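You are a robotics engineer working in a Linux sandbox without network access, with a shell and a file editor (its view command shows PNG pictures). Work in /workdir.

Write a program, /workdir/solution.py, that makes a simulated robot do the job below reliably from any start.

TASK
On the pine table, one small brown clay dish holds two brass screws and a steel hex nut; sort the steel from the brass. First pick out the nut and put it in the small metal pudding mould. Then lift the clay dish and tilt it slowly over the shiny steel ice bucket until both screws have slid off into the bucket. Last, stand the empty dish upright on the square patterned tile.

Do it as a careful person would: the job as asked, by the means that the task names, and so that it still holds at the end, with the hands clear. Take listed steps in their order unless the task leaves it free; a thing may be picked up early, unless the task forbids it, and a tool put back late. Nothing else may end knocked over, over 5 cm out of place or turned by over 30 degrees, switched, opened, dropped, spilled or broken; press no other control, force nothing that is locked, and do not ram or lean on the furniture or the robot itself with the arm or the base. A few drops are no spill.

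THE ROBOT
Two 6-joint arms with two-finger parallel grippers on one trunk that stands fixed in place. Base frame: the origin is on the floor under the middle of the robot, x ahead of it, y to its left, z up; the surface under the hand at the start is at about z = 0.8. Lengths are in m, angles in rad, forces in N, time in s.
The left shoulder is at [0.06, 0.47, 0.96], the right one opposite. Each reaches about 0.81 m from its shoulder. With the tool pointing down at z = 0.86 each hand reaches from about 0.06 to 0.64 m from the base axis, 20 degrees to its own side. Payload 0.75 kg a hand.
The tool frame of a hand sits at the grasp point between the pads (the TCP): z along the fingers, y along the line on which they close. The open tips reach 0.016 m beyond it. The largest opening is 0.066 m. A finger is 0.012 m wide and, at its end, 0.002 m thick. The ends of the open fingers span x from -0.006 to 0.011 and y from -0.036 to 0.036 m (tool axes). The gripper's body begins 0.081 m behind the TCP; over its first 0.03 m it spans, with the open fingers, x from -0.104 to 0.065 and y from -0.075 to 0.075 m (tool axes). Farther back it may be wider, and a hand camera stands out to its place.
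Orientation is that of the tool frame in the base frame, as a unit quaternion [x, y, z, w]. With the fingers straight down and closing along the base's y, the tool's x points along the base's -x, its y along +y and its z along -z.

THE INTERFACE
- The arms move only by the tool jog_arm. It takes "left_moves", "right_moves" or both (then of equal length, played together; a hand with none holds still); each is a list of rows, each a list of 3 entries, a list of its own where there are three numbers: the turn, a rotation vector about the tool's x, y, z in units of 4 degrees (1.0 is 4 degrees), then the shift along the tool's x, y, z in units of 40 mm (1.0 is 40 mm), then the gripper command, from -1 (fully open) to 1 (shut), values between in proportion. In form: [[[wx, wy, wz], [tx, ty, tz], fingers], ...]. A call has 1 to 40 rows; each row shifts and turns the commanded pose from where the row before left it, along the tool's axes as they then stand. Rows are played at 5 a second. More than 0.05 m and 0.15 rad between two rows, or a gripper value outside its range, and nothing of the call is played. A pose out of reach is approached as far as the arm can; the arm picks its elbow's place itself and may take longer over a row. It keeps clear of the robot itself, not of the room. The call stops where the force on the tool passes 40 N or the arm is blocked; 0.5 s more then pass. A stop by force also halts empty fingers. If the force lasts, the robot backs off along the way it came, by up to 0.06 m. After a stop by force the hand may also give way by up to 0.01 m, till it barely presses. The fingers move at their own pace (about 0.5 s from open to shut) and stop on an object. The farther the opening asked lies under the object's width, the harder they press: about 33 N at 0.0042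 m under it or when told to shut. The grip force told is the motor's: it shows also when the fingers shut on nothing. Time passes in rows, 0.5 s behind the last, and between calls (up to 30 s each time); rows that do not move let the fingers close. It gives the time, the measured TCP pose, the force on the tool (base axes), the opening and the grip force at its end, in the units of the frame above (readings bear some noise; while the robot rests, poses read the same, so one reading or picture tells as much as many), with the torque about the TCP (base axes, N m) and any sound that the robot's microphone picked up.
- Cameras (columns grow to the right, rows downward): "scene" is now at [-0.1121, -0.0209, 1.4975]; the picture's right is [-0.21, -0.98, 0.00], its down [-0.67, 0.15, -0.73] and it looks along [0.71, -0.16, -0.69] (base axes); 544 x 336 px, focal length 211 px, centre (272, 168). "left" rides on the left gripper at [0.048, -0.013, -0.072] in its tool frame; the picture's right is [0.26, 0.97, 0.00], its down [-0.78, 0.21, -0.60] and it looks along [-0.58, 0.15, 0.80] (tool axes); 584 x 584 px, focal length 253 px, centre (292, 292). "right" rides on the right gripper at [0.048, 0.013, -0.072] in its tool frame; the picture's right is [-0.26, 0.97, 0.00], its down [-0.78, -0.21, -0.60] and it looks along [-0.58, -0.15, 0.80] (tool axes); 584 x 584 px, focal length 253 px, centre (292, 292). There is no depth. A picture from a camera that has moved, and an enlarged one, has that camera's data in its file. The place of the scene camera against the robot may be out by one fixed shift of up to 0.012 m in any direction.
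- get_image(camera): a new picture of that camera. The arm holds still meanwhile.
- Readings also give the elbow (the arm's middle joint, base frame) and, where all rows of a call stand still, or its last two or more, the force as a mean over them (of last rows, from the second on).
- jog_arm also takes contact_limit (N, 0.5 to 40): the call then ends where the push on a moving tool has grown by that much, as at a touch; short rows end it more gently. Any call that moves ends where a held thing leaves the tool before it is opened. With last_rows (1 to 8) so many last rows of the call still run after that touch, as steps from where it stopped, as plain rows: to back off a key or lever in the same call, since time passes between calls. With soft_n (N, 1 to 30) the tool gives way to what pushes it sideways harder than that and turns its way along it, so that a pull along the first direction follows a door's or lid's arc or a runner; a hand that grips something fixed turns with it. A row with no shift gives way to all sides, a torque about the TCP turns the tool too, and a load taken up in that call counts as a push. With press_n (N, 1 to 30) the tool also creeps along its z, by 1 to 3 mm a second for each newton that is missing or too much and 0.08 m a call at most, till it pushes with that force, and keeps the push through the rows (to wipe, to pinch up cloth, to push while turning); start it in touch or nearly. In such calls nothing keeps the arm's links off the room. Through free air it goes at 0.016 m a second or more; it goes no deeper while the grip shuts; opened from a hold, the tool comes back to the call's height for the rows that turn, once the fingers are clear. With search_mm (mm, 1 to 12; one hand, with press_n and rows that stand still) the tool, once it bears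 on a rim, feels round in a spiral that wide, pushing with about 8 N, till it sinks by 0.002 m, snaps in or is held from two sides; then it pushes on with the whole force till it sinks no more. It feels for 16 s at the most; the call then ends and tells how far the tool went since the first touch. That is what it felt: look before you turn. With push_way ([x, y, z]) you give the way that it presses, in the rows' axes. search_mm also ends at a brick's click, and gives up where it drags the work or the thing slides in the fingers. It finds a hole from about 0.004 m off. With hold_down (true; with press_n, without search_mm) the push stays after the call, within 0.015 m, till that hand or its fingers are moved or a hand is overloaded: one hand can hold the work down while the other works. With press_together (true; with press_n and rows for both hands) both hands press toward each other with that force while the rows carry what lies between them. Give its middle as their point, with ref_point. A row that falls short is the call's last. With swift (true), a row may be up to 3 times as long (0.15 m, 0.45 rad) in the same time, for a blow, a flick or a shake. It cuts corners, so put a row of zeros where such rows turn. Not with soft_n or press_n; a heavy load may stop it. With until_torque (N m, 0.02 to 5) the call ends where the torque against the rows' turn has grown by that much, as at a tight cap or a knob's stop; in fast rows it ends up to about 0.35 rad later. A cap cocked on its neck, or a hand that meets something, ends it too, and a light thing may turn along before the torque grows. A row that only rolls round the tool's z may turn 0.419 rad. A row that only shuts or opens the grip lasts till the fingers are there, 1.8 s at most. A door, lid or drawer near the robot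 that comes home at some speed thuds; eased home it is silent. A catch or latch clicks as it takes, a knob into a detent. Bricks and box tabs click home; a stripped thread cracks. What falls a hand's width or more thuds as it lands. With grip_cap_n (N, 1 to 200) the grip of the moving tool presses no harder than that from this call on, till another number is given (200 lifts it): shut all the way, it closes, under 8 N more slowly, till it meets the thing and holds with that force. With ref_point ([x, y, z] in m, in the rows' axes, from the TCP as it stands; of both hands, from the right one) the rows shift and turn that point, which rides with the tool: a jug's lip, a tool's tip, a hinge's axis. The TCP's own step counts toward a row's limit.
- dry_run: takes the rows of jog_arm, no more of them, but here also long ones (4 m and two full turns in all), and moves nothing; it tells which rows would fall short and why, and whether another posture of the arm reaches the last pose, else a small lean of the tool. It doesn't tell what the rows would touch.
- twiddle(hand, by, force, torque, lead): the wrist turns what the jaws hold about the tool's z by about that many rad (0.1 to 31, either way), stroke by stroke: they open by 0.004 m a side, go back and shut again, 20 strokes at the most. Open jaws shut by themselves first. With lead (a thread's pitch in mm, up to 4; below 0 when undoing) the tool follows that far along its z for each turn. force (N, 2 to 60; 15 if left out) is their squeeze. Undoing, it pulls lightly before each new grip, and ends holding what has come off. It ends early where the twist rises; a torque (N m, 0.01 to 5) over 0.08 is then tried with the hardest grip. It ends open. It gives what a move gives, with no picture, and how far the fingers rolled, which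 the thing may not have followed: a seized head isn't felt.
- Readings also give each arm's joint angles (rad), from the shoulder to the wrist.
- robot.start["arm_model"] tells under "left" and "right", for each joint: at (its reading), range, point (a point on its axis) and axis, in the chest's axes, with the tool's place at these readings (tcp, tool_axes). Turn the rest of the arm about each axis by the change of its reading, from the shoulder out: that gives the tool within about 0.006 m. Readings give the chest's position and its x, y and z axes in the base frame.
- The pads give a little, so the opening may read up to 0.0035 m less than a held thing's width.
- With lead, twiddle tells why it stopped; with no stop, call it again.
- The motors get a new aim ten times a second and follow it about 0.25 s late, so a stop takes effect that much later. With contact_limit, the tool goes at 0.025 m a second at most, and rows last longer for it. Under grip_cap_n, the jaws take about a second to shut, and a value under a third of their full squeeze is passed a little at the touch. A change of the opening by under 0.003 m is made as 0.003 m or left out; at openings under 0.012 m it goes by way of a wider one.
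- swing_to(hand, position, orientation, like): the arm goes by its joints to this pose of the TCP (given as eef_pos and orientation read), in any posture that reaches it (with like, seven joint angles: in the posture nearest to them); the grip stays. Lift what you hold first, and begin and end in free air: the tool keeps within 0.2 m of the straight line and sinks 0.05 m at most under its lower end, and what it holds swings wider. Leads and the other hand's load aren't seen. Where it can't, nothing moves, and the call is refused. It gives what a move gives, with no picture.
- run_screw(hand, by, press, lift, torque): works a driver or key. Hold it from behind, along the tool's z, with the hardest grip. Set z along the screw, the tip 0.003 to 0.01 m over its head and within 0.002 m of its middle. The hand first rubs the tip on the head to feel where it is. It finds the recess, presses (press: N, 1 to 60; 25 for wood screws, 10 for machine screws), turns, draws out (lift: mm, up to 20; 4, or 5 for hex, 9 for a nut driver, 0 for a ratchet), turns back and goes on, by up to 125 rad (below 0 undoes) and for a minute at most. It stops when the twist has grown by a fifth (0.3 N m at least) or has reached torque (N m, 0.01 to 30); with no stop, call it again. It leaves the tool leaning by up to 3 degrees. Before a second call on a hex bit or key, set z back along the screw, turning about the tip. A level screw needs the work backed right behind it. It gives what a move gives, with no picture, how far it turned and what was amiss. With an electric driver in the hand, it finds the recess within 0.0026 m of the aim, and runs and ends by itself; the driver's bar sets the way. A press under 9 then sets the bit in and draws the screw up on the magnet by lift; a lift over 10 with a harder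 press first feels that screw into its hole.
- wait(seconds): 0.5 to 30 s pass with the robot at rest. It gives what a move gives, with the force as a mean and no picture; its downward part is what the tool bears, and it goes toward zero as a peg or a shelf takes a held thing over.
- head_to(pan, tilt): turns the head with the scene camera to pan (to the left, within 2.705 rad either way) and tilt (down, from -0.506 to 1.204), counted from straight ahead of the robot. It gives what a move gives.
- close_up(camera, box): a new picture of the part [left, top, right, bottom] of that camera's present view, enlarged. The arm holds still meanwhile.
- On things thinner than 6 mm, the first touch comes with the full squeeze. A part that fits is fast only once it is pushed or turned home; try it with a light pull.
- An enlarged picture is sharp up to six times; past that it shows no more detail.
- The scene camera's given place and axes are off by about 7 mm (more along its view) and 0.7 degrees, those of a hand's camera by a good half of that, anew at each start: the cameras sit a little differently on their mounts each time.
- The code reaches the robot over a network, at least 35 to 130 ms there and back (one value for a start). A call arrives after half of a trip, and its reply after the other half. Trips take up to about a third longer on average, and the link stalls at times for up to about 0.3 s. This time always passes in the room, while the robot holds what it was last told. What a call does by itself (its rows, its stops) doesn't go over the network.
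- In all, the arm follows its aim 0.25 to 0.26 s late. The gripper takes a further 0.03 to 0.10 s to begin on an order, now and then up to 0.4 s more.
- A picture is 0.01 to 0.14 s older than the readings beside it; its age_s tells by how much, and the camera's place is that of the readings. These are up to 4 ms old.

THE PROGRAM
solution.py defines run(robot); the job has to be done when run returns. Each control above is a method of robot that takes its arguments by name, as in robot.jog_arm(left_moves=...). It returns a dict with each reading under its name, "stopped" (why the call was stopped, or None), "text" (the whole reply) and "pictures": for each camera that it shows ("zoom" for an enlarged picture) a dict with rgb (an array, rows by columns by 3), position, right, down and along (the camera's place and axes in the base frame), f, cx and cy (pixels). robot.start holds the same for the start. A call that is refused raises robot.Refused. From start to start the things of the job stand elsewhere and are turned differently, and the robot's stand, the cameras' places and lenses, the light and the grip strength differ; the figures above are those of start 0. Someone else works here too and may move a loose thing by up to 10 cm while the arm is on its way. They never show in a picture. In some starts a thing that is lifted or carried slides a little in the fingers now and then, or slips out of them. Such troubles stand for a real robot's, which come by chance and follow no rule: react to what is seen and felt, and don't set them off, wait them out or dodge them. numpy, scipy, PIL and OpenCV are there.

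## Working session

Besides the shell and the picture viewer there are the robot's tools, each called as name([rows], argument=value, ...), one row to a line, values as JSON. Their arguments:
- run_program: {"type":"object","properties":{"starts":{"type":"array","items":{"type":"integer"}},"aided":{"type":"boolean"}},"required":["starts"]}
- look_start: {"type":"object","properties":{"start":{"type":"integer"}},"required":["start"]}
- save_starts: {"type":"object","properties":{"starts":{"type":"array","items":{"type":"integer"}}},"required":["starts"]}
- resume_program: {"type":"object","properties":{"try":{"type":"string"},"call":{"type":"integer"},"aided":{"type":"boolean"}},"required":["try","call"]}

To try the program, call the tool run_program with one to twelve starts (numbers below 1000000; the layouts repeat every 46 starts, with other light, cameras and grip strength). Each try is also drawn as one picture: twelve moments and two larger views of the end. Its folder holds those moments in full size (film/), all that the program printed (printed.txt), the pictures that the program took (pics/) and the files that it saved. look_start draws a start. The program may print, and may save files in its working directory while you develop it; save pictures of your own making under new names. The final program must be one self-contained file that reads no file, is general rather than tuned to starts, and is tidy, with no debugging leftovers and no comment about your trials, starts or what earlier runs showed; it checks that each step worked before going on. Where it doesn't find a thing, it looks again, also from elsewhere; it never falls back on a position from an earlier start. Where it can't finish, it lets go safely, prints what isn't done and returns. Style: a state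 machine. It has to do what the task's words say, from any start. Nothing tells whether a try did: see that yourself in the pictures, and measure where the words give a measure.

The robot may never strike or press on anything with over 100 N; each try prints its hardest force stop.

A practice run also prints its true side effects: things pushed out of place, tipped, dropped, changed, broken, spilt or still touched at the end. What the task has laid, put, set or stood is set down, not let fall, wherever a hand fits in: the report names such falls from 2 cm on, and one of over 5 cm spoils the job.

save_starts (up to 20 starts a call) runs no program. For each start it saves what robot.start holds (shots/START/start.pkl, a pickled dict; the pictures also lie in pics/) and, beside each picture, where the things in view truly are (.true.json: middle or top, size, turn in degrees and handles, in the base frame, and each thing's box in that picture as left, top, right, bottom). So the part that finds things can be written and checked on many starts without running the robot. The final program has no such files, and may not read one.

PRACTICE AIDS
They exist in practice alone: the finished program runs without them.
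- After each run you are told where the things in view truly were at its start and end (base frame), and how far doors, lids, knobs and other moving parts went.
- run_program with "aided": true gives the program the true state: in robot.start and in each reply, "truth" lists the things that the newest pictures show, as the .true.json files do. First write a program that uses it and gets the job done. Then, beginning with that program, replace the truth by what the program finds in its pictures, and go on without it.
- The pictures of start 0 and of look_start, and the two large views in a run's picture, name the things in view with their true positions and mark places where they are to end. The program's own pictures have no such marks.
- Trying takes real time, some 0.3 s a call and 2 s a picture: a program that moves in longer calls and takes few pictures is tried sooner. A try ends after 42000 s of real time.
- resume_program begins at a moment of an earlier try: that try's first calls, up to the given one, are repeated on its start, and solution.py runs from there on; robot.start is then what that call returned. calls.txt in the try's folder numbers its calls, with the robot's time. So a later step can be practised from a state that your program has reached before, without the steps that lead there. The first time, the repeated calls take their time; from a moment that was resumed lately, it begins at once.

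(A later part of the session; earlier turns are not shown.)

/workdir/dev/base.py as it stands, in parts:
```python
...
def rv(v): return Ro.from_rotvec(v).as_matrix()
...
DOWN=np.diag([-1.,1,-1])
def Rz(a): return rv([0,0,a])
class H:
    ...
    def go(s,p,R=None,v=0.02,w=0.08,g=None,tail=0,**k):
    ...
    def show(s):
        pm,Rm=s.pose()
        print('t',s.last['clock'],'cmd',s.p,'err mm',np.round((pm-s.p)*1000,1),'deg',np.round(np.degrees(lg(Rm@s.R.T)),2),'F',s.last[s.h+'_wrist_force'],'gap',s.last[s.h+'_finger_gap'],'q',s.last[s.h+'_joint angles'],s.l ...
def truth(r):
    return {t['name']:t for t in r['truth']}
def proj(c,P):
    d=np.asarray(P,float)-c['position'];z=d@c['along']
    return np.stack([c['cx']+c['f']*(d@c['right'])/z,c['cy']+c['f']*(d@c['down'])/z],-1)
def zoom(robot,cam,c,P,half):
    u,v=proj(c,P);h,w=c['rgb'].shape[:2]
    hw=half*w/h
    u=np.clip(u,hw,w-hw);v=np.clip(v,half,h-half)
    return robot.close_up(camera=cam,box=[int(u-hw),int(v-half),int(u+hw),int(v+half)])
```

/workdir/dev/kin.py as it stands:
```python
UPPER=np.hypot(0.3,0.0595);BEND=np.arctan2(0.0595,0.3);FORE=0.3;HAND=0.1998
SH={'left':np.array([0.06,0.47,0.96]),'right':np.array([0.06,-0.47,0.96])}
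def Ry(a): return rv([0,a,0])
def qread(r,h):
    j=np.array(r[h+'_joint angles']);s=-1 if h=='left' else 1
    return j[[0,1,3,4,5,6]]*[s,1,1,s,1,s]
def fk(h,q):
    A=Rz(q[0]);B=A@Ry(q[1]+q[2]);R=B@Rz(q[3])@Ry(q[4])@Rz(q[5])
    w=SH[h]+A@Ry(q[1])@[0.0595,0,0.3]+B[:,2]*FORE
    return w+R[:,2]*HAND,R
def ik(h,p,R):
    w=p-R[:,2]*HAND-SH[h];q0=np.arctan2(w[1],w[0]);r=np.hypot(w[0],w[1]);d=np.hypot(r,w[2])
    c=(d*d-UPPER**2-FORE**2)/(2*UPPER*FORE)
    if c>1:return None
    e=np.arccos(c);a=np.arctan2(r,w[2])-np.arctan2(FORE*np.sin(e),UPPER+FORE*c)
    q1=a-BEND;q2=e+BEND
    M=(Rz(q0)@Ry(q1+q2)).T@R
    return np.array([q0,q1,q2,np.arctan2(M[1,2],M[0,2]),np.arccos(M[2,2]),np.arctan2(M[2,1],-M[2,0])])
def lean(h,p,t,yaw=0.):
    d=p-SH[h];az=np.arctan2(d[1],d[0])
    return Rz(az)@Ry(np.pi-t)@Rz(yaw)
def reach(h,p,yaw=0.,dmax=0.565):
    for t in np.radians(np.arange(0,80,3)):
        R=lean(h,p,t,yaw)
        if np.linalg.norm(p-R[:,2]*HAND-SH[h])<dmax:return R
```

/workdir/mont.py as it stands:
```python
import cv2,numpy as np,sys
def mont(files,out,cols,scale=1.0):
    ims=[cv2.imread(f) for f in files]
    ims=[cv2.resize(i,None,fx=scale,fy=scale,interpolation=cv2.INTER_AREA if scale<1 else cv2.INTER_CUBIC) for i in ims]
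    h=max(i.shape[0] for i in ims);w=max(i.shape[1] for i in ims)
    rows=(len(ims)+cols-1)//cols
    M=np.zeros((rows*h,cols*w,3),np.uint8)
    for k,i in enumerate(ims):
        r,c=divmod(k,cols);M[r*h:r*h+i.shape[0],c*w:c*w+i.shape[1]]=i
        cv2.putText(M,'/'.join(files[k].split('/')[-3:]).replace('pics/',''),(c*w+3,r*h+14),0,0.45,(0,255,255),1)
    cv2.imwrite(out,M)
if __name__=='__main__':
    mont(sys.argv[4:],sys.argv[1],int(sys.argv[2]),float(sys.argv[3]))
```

View /workdir/v/a.png

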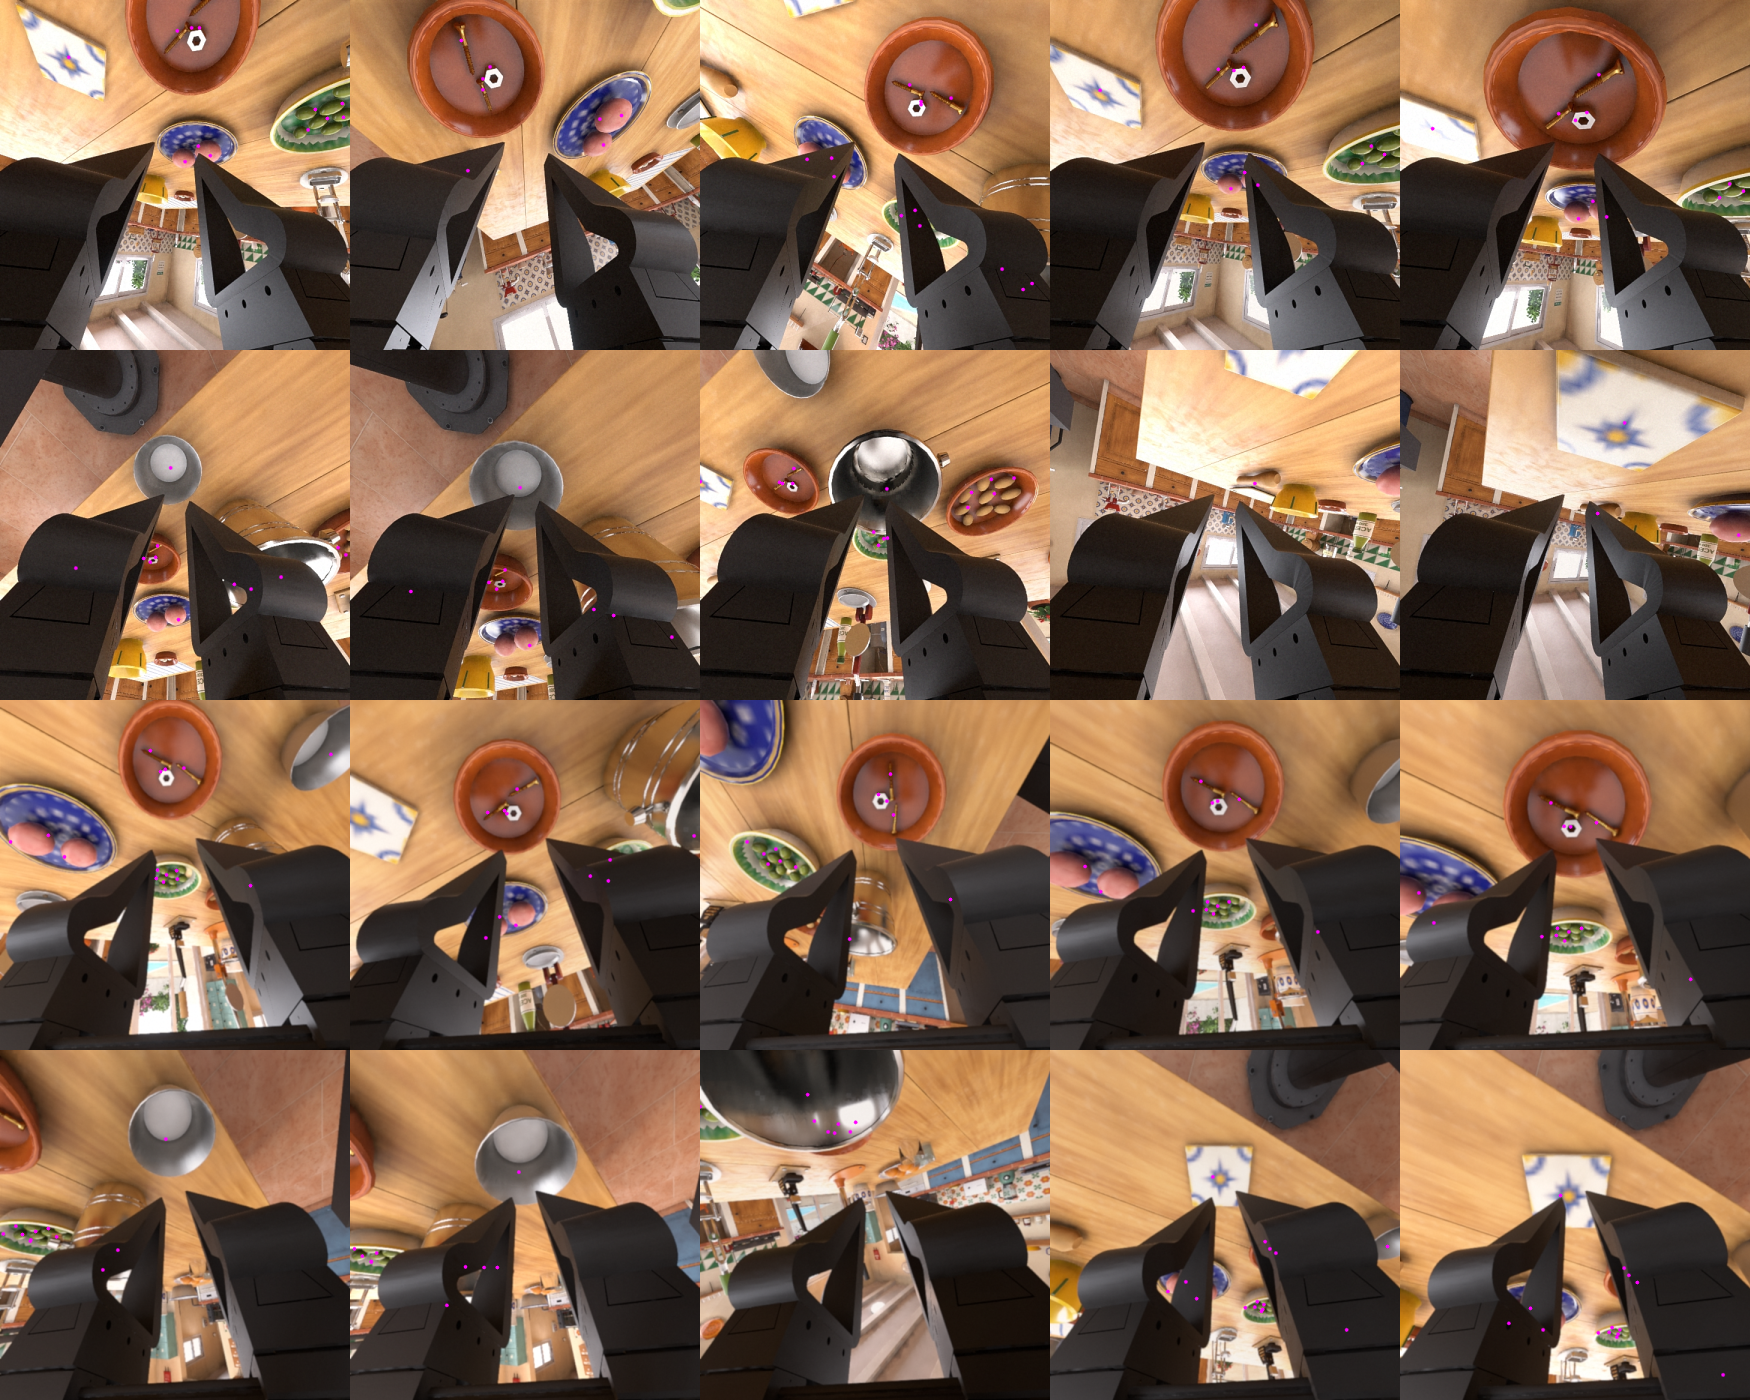

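```bash
cd /workdir; cat > t5.py <<'E'
exec(open('dev/base.py').read())
ims=[]
for run,k in [('70',4),('20',3),('14',14)]:
    L=pickle.load(open(f'runs/007_start{run}/log.pkl','rb'))
    L=[e for e in L if e[1] in('left','right') and e[0]!='start']
    e=L[k];c=e[3]['pictures'][e[1]];T=truth(e[3])
    u,v=proj(c,T['small clay dish']['centre']);u=int(u);v=int(max(v,160))
    rgb=c['rgb'][v-160:v+160,u-160:u+160].astype(np.float32)+6
    f1=np.log(rgb[...,0]/rgb[...,1]);f2=np.log(rgb[...,1]/rgb[...,2])
    row=[c['rgb'][v-160:v+160,u-160:u+160,::-1],cv2.applyColorMap(np.clip(f1*200,0,255).astype(np.uint8),cv2.COLORMAP_TURBO),cv2.applyColorMap(np.clip(f2*200,0,255).astype(np.uint8),cv2.COLORMAP_TURBO)]
    ims.append(cv2.resize(np.hstack(row),None,fx=1.6,fy=1.6,interpolation=cv2.INTER_CUBIC))
cv2.imwrite('v/a.png',np.vstack(ims))
E
python3 t5.py
```

```text
bash:  1952 Floating point exception   python3 t5.py
```

View /workdir/v/a.png

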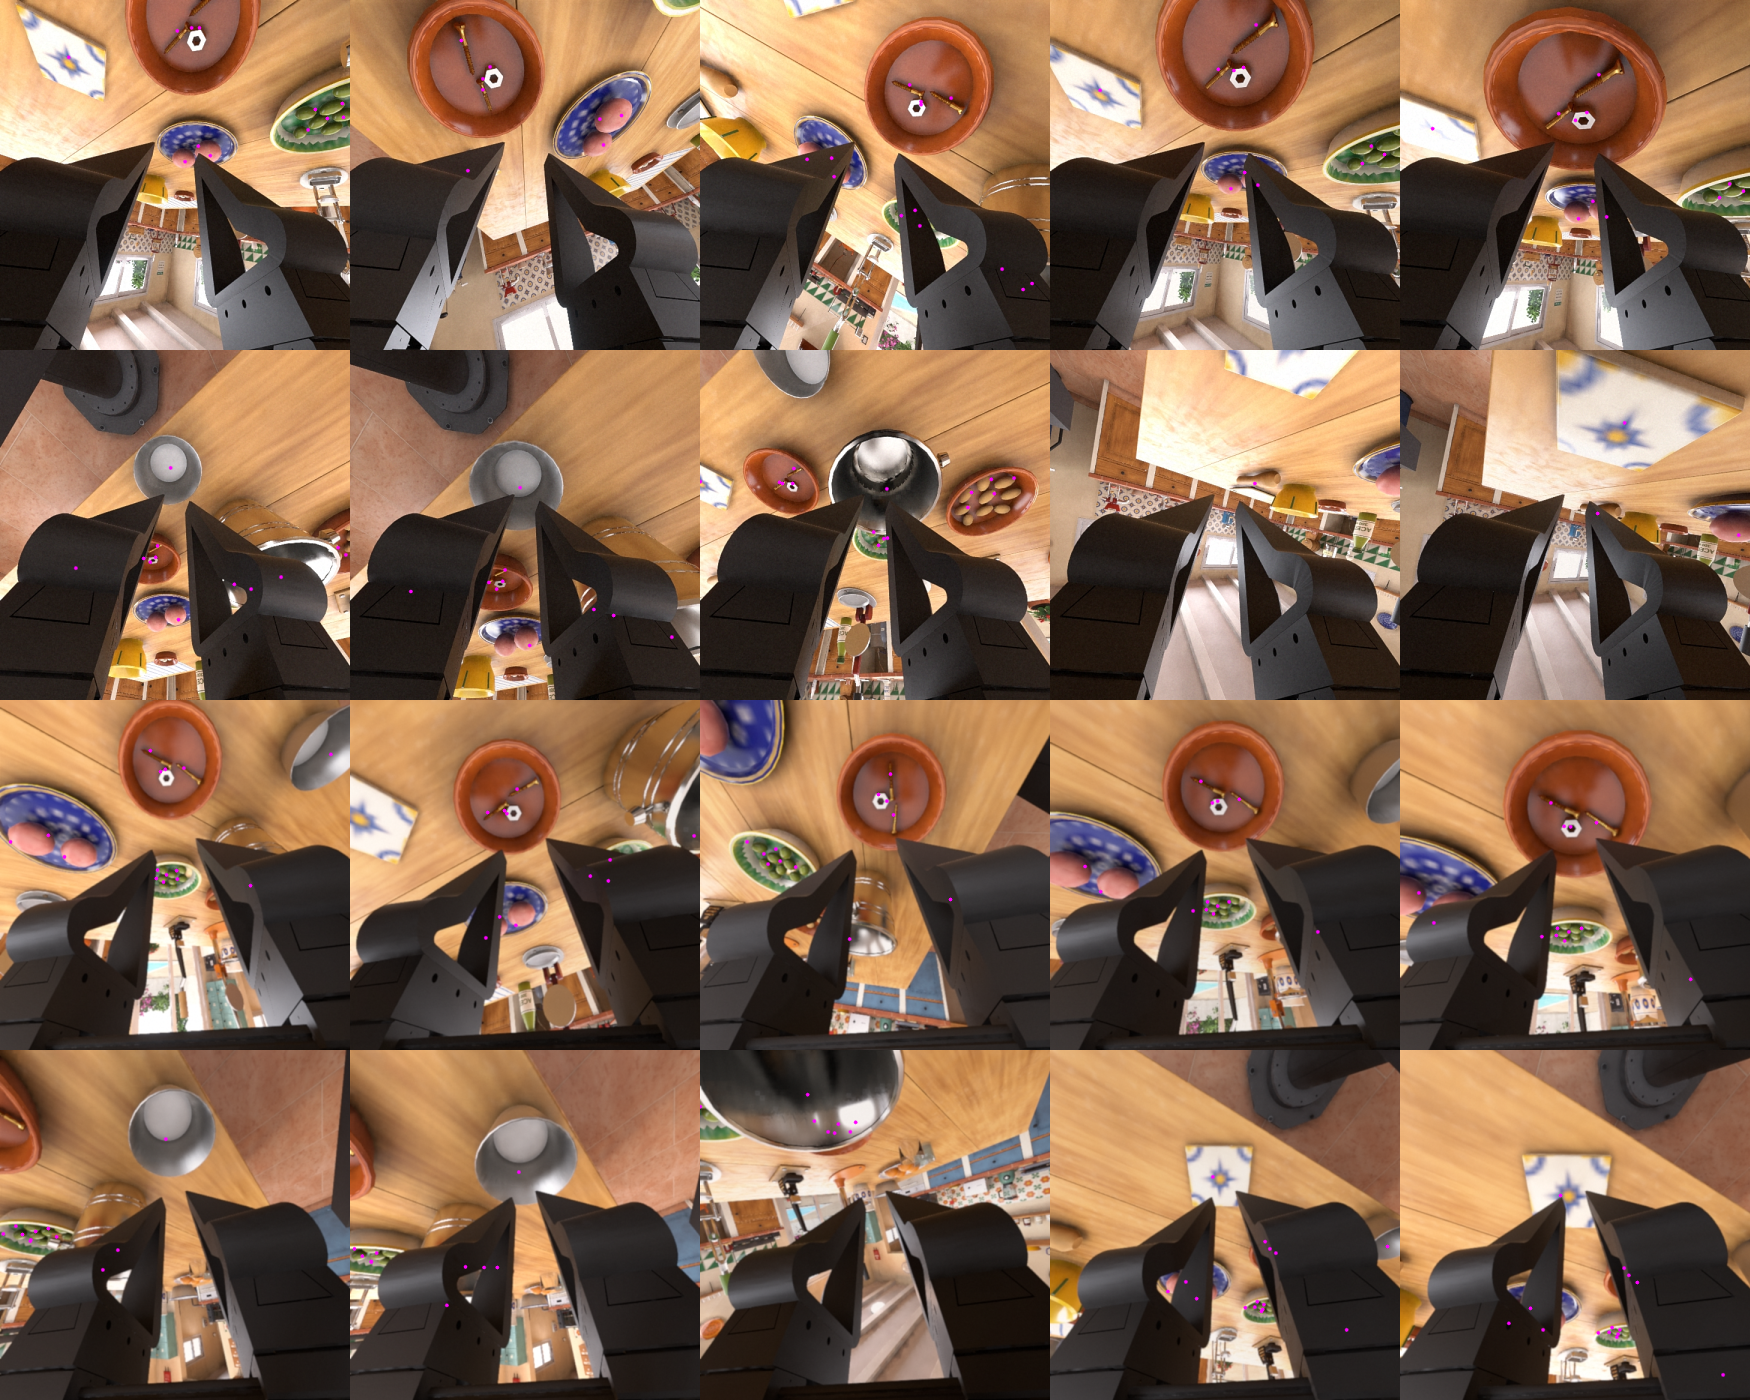

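```bash
cd /workdir; sed -i 's/u=int(u);v=int(max(v,160))/u=int(np.clip(u,160,424));v=int(np.clip(v,160,424));print(u,v,e[0])/; s/(.14.,14)/("14",12)/' t5.py; rm v/a.png; python3 t5.py
```

```text
296 174 dish
305 160 dish
286 210 dish
```

View /workdir/v/a.png

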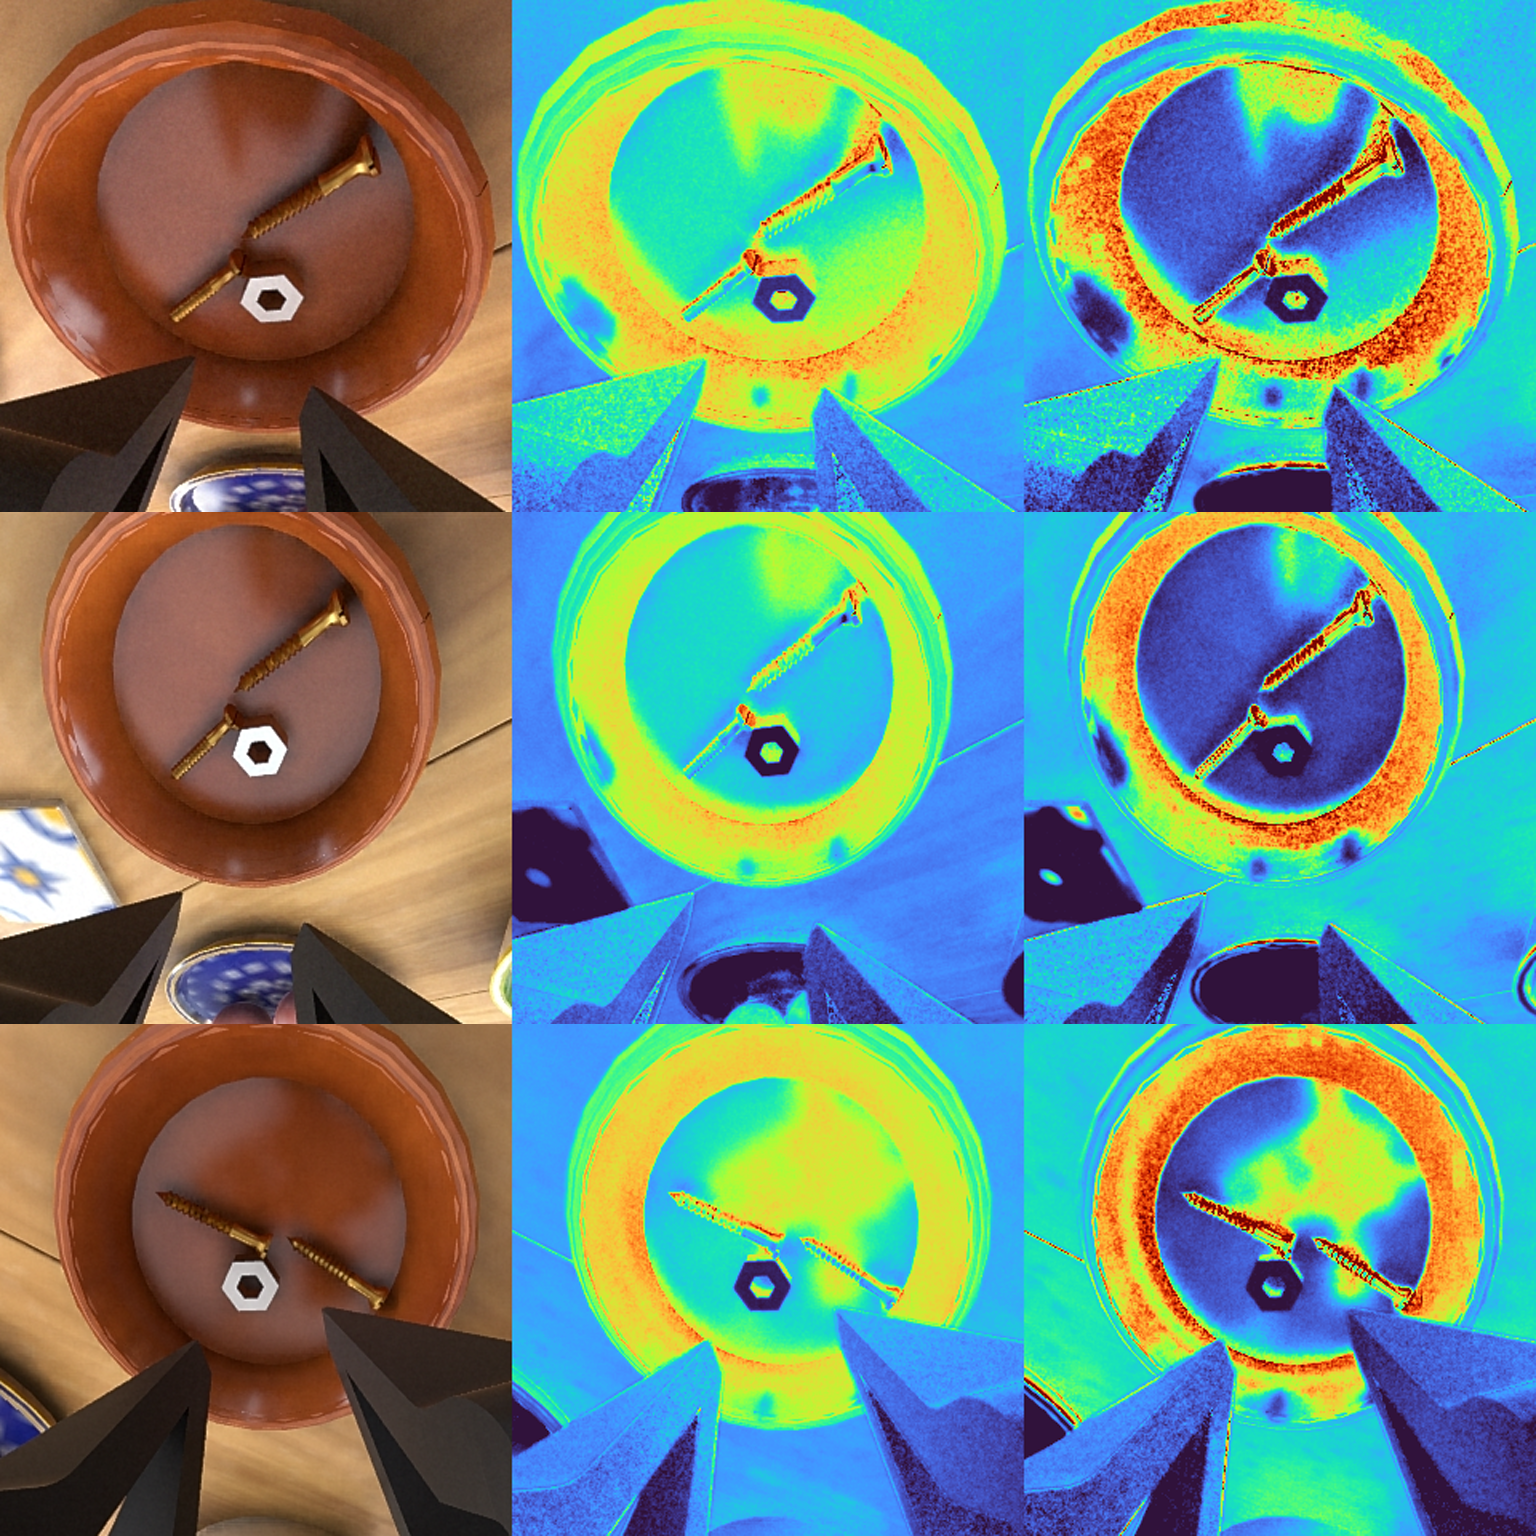

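```bash
cd /workdir; sed -i "s/^        print('t',s.last/        if VERB:print('t',s.last/; s/^DOWN=/VERB=False\nDOWN=/" dev/base.py; cat > dev/e4.py <<'E'
def run(robot):
    log=[];rng=np.random.default_rng(int(robot.start['pictures']['scene']['f']*10))
    for h,s in (('left',1),('right',-1)):
        a=H(robot,h)
        a.go([0.30,0.47*s,1.16],DOWN,v=0.04)
    for h,s in (('left',1),('right',-1)):
        a=H(robot,h);a.p=np.array([0.30,0.47*s,1.16]);a.R=DOWN
        p=np.array([0.4,0.2*s,1.02]);R=DOWN;a.go(p,R,v=0.04)
        for i in range(45):
            while True:
                big=i%3==0
                p2=a.p+rng.normal(size=3)*(0.1 if big else 0.012)
                R2=rv(rng.normal(size=3)*(0.3 if big else 0.03))@a.R
                if not(0.3<p2[0]<0.6 and -0.2<p2[1]*s<0.35 and 0.99<p2[2]<1.1) or R2[2,2]>-0.5:continue
                q=ik(h,p2,R2)
                if q is None or q[2]<0.7 or not 0.4<q[4]<1.9 or abs(q[3])>1.2 or abs(q[5])>1.5:continue
                break
            q0=ik(h,a.p,a.R)
            r=a.go(p2,R2,v=0.03,w=0.12,tail=1)
            log.append(dict(h=h,q0=q0,qc=q,qm=qread(r,h),F=r[h+'_wrist_force'],M=r[h+'_moment'],stop=r['stopped'],p=r[h+'_eef_pos'],o=r[h+'_orientation']))
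        a.go([0.30,0.47*s,1.16],DOWN,v=0.04)
    pickle.dump(log,open('log.pkl','wb'))
E
cat dev/base.py dev/kin.py dev/e4.py > solution.py
```

```text
(no output)
```

run_program(starts=[101,70,39,3])

```text
start 101: the program ran to its end; ended at 124 s after 96 calls; force stops 0; side effects: none; picture: runs/008_start101/film.png
truly, at the start (base frame, m): hex nut middle [0.531, 0.016, 0.81], turned 93.0 degrees; flan mould middle [0.4, 0.151, 0.824], turned -81.0 degrees; small clay dish middle [0.52, 0.016, 0.817], turned 90.0 degrees; ice bucket middle [0.559, 0.204, 0.859], turned 82.0 degrees; brass screw middle [0.512, 0.039, 0.81], turned 89.0 degrees; brass screw middle [0.519, -0.004, 0.81], turned 96.0 degrees; tile coaster middle [0.524, -0.172, 0.804], turned 7.0 degrees
truly, at the end (base frame, m): hex nut middle [0.531, 0.016, 0.81], turned 93.0 degrees; flan mould middle [0.4, 0.151, 0.824], turned -81.0 degrees; small clay dish middle [0.52, 0.016, 0.817], turned 90.0 degrees; ice bucket middle [0.559, 0.204, 0.859], turned 82.0 degrees; brass screw middle [0.512, 0.039, 0.81], turned 89.0 degrees; brass screw middle [0.519, -0.004, 0.81], turned 96.0 degrees; tile coaster middle [0.524, -0.172, 0.804], turned 7.0 degrees; wooden pestle middle [0.602, -0.521, 0.818], turned -90.0 degrees
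truly, parts that move: burger press lever turns from 0 (shut) to 80 (open) degrees: -0 at the start, -0 to -0 on the way, -0 at the end; olive pitter lever turns from 0 (shut) to 80 (open) degrees: -0 at the start, -0 to -0 on the way, -0 at the end

start 70: the program ran to its end; ended at 134 s after 96 calls; force stops 0; side effects: none; picture: runs/008_start70/film.png
truly, at the start (base frame, m): hex nut middle [0.458, -0.04, 0.81], turned 93.0 degrees; flan mould middle [0.339, 0.096, 0.824], turned -118.0 degrees; small clay dish middle [0.447, -0.04, 0.817], turned 90.0 degrees; ice bucket middle [0.487, 0.13, 0.859], turned 90.0 degrees; brass screw middle [0.446, -0.06, 0.81], turned 96.0 degrees; tile coaster middle [0.382, -0.199, 0.804], turned -64.0 degrees
truly, at the end (base frame, m): hex nut middle [0.458, -0.04, 0.81], turned 93.0 degrees; flan mould middle [0.339, 0.096, 0.824], turned -118.0 degrees; small clay dish middle [0.447, -0.04, 0.817], turned 90.0 degrees; ice bucket middle [0.487, 0.13, 0.859], turned 90.0 degrees; brass screw middle [0.446, -0.06, 0.81], turned 96.0 degrees; tile coaster middle [0.382, -0.199, 0.804], turned -64.0 degrees; wooden pestle middle [0.602, -0.471, 0.818], turned -90.0 degrees
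truly, parts that move: burger press lever turns from 0 (shut) to 80 (open) degrees: -0 at the start, -0 to -0 on the way, -0 at the end; olive pitter lever turns from 0 (shut) to 80 (open) degrees: -0 at the start, -0 to -0 on the way, -0 at the end

start 39: the program ran to its end; ended at 126 s after 96 calls; force stops 0; side effects: none; picture: runs/008_start39/film.png
truly, at the start (base frame, m): hex nut middle [0.491, 0.01, 0.81], turned 93.0 degrees; flan mould middle [0.344, 0.033, 0.824], turned 17.0 degrees; small clay dish middle [0.48, 0.01, 0.817], turned 90.0 degrees; ice bucket middle [0.52, 0.18, 0.859], turned 90.0 degrees; brass screw middle [0.472, 0.033, 0.81], turned 89.0 degrees; brass screw middle [0.479, -0.01, 0.81], turned 96.0 degrees; tile coaster middle [0.501, -0.21, 0.804], turned -13.0 degrees
truly, at the end (base frame, m): hex nut middle [0.491, 0.01, 0.81], turned 93.0 degrees; flan mould middle [0.344, 0.033, 0.824], turned 17.0 degrees; small clay dish middle [0.48, 0.01, 0.817], turned 90.0 degrees; ice bucket middle [0.52, 0.18, 0.859], turned 90.0 degrees; brass screw middle [0.472, 0.033, 0.81], turned 89.0 degrees; brass screw middle [0.479, -0.01, 0.81], turned 96.0 degrees; tile coaster middle [0.501, -0.21, 0.804], turned -13.0 degrees
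truly, parts that move: kitchen scale tare button slides from 0 (shut) to 2 (open) mm: -0 at the start, -0 to -0 on the way, -0 at the end

start 3: the program ran to its end; ended at 124 s after 96 calls; force stops 0; side effects: none; picture: runs/008_start3/film.png
truly, at the start (base frame, m): hex nut middle [0.47, 0.06, 0.81], turned 93.0 degrees; flan mould middle [0.352, 0.351, 0.824], turned -121.0 degrees; small clay dish middle [0.459, 0.06, 0.817], turned 90.0 degrees; ice bucket middle [0.499, 0.23, 0.859], turned 90.0 degrees; brass screw middle [0.451, 0.083, 0.81], turned 89.0 degrees; tile coaster middle [0.418, -0.206, 0.804], turned -166.0 degrees
truly, at the end (base frame, m): hex nut middle [0.47, 0.06, 0.81], turned 93.0 degrees; flan mould middle [0.352, 0.351, 0.824], turned -121.0 degrees; small clay dish middle [0.459, 0.06, 0.817], turned 90.0 degrees; ice bucket middle [0.499, 0.23, 0.859], turned 90.0 degrees; brass screw middle [0.451, 0.083, 0.81], turned 89.0 degrees; tile coaster middle [0.418, -0.206, 0.804], turned -166.0 degrees
```

```bash
cd /workdir; cat > t6.py <<'E'
exec(open('dev/base.py').read());exec(open('dev/kin.py').read())
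W,Hh=430,300
canvas=np.full((Hh*4,W*4,3),255,np.uint8)
for ri,run in enumerate([101,70,39,3]):
    L=pickle.load(open(f'runs/008_start{run}/log.pkl','rb'))
    for hi,h in enumerate(['left','right']):
        E=[e for e in L if e['h']==h]
        qc=np.array([e['qc'] for e in E]);qm=np.array([e['qm'] for e in E]);F=np.array([e['F'] for e in E])
        res=qc-qm;mv=np.vstack([np.zeros(6),np.diff(qm,axis=0)])
        perr=np.array([fk(h,q)[0]-e['p'] for q,e in zip(qm,E)])
        out=f'{run} {h} fkerr {np.abs(perr).max()*1000:.1f} '
        for j in range(6):
            up=res[mv[:,j]>0.01,j];dn=res[mv[:,j]<-0.01,j]
            out+=f'| {np.mean(up)*1e3:5.1f}±{np.std(up)*1e3:.1f} {np.mean(dn)*1e3:5.1f}±{np.std(dn)*1e3:.1f}'
        print(out)
        # shoulder plots
        lev=np.array([np.hypot(*(fk(h,q)[0]-fk(h,q)[1][:,2]*0.12-SH[h])[:2]) for q in qm])
        tau=[]
        for q,f in zip(qm,F):
            p,R=fk(h,q);w=p-R[:,2]*HAND-SH[h];ax=Rz(q[0])[:,1];tau.append(np.cross(w,f)@ax)
        for k,(x,lo,hi_) in enumerate([(qm[:,1],-0.2,1.0),(np.array(tau),-6,6)]):
            ox,oy=(hi*2+k)*W,ri*Hh
            cv2.rectangle(canvas,(ox,oy),(ox+W,oy+Hh),(0,0,0))
            for yy in np.arange(-0.07,0.031,0.01):cv2.line(canvas,(ox,int(oy+(0.03-yy)/0.1*Hh)),(ox+W,int(oy+(0.03-yy)/0.1*Hh)),(0,0,0) if abs(yy)<1e-6 else (220,220,220))
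            for xx,r,m in zip(x,res[:,1],mv[:,1]):
                cv2.circle(canvas,(int(ox+(xx-lo)/(hi_-lo)*W),int(oy+(0.03-r)/0.1*Hh)),3,(0,0,255) if m>0.003 else (255,0,0) if m<-0.003 else (0,180,0),-1)
cv2.imwrite('v/a.png',canvas)
E
python3 t6.py
```

```text
101 left fkerr 0.7 |  -1.0±4.1  -5.6±3.2|   8.3±5.2 -26.5±10.0|   2.0±3.2 -10.9±7.5|   7.9±5.5   6.7±5.3|   5.6±5.5  -1.5±3.2|  -6.4±7.1  -8.4±6.3
101 right fkerr 0.9 |   0.8±2.4  -4.9±2.0|   1.1±5.8 -35.0±11.3|   6.5±6.9  -7.3±8.8|  11.2±3.0   3.8±3.5|   5.1±4.2  -5.0±4.5|   1.1±4.0  -3.7±3.2
70 left fkerr 0.8 |   4.6±2.1  -0.5±2.5|   4.9±3.1 -34.4±9.6|   8.7±6.0  -7.3±9.1|  -1.4±3.8 -11.5±4.5|   4.4±4.0  -5.7±4.4|   6.2±4.6   0.2±4.2
70 right fkerr 0.8 |   8.1±2.1   3.4±2.9|   8.5±2.5 -26.0±8.0|   2.8±3.2  -9.8±4.2|  -4.6±6.9 -12.0±6.1|   3.2±3.7  -6.4±4.2|   8.3±3.4   4.2±5.0
39 left fkerr 0.8 |   1.0±3.3  -4.0±3.6|  11.0±5.9 -27.5±11.0|   8.0±8.6  -9.3±12.6|   6.8±1.6   1.8±2.7|   4.1±6.1  -7.5±5.6|   1.5±3.8  -6.8±3.7
39 right fkerr 0.9 |  -0.3±2.7  -3.7±1.9|   1.8±4.1 -28.4±9.1|   5.2±6.3  -7.4±8.2|   8.0±2.2   2.1±3.1|   4.3±3.2  -4.5±6.8|   0.9±3.1  -4.6±2.8
3 left fkerr 1.0 |   0.7±2.4  -4.9±2.9|  10.1±3.6 -18.4±9.6|   6.0±5.7 -11.0±6.9|   4.8±4.9   1.1±5.9|   3.8±5.0  -7.3±3.7|  -0.8±5.4  -5.0±5.1
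3 right fkerr 0.9 |   2.3±2.1  -3.4±1.8|   4.4±3.7 -29.7±6.8|   3.0±6.2 -12.8±6.7|  12.2±4.4   5.9±2.7|   5.8±4.5  -2.5±4.6|   2.4±4.3  -3.3±4.8
```

View /workdir/v/a.png

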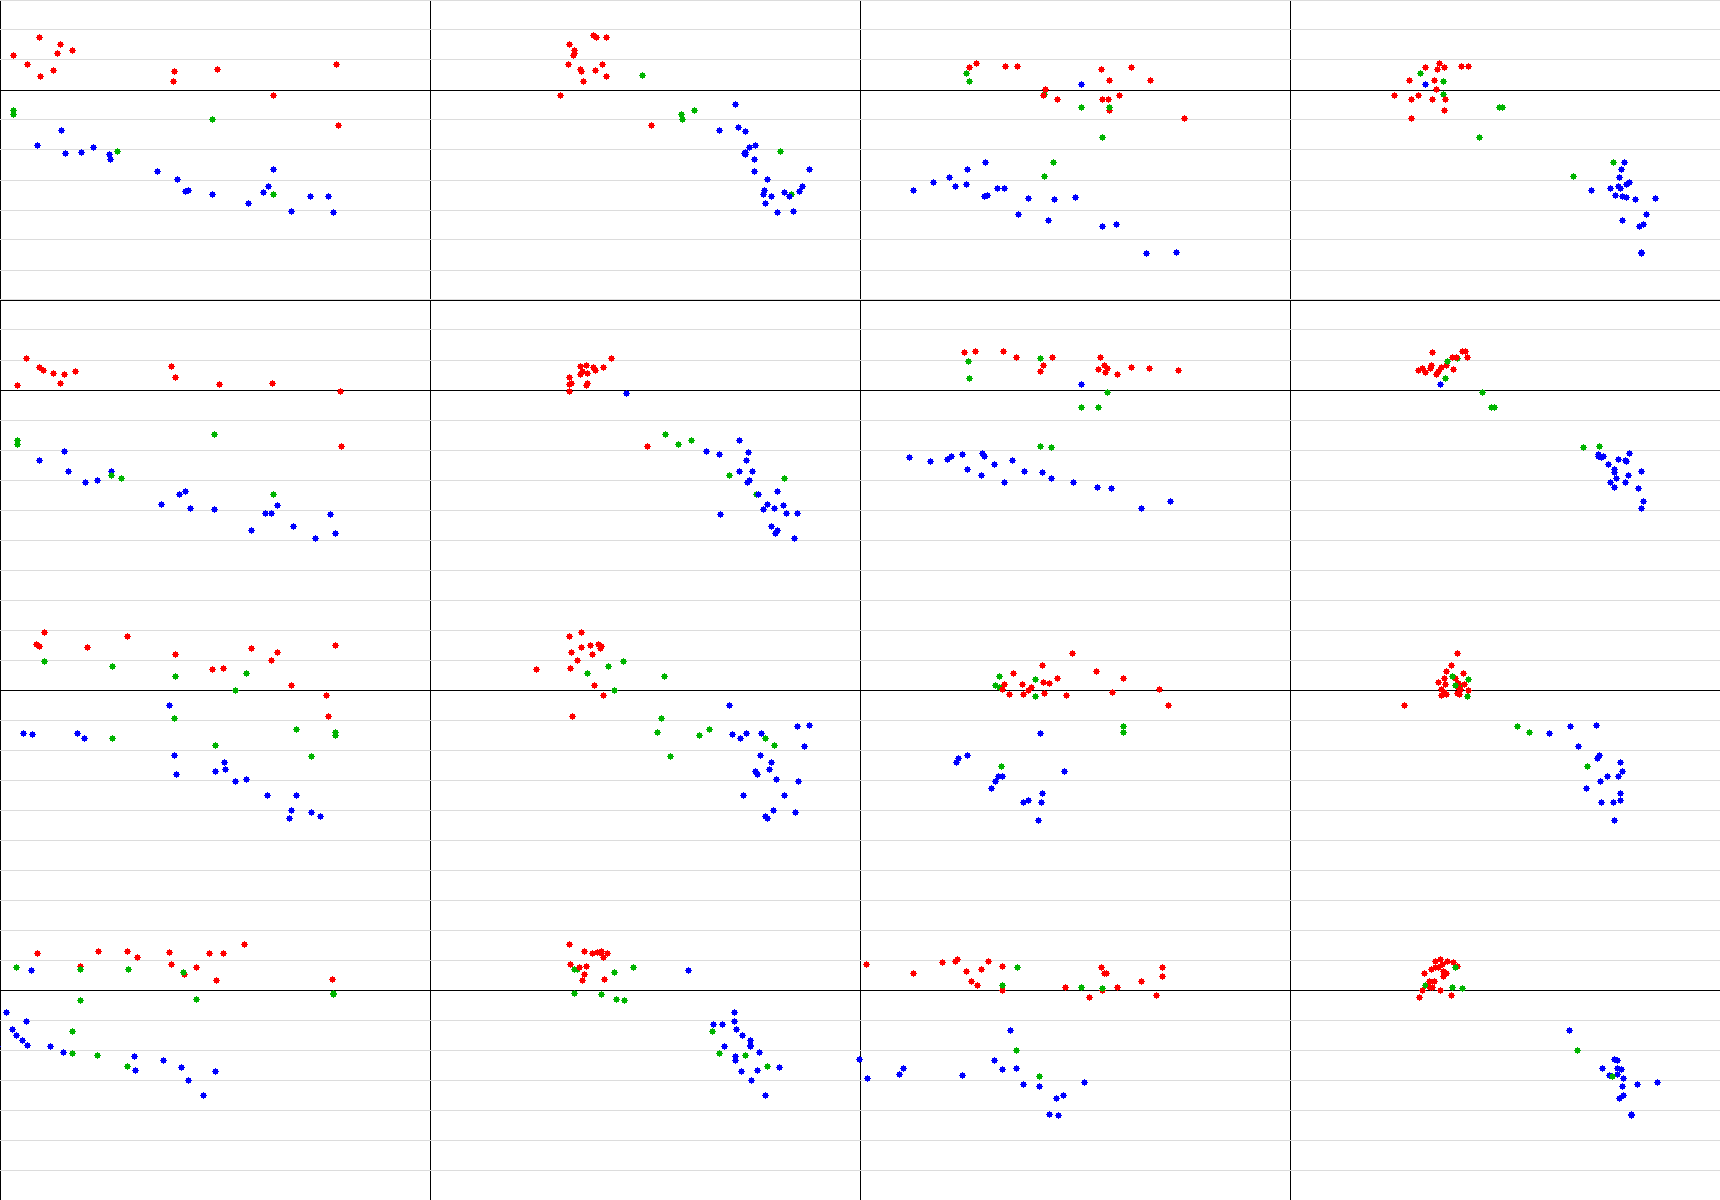

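```bash
cd /workdir; cat > dev/e5.py <<'E'
def run(robot):
    log=[];T=truth(robot.start)
    a=H(robot,'right')
    for n,dist in (('small clay dish',0.085),('flan mould',0.075)):
        d=np.array(T[n]['centre']);u=d-SH['right'];u[2]=0;u/=np.linalg.norm(u)
        p=d-u*dist;p[2]=0.835
        R=lean('right',p,np.radians(62))
        a.go([a.p[0],a.p[1],1.0]);a.go(p+[0,0,0.15],R);a.go(p,R)
        r=robot.get_image(camera='right');log.append((n,'right',a.last,r))
        r=zoom(robot,'right',r['pictures']['right'],d,130);log.append((n,'right',a.last,r))
    a.go([a.p[0],a.p[1],1.0])
    pickle.dump(log,open('log.pkl','wb'))
E
cat dev/base.py dev/kin.py dev/e5.py > solution.py
```

```text
(no output)
```

run_program(starts=[23], aided=true)

```text
start 23: the program ran to its end; ended at 19 s after 11 calls; force stops 0; side effects: none; picture: runs/009_start23/film.png
truly, at the start (base frame, m): hex nut middle [0.531, -0.157, 0.81], turned 93.0 degrees; flan mould middle [0.37, 0.023, 0.824], turned -71.0 degrees; small clay dish middle [0.52, -0.157, 0.817], turned 90.0 degrees; ice bucket middle [0.565, 0.041, 0.859], turned 87.0 degrees; brass screw middle [0.512, -0.134, 0.81], turned 89.0 degrees; brass screw middle [0.519, -0.177, 0.81], turned 96.0 degrees; tile coaster middle [0.52, -0.415, 0.804], turned 45.0 degrees
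truly, at the end (base frame, m): flan mould middle [0.37, 0.023, 0.824], turned -71.0 degrees; small clay dish middle [0.52, -0.157, 0.817], turned 90.0 degrees; ice bucket middle [0.565, 0.041, 0.859], turned 87.0 degrees; green olive middle [0.676, -0.035, 0.816], turned 68.0 degrees; green olive middle [0.695, -0.073, 0.816], turned -122.0 degrees; green olive middle [0.7, -0.047, 0.816], turned -78.0 degrees; green olive middle [0.704, -0.014, 0.816], turned 108.0 degrees; green olive dish middle [0.715, -0.047, 0.818], turned -90.0 degrees; green olive middle [0.724, -0.033, 0.816], turned 67.0 degrees; green olive middle [0.724, -0.06, 0.816], turned 134.0 degrees
```

```bash
cd /workdir; P=runs/009_start23/pics; python3 mont.py v/a.png 2 1.3 $(ls $P/*zoom.png)
```

```text
(no output)
```

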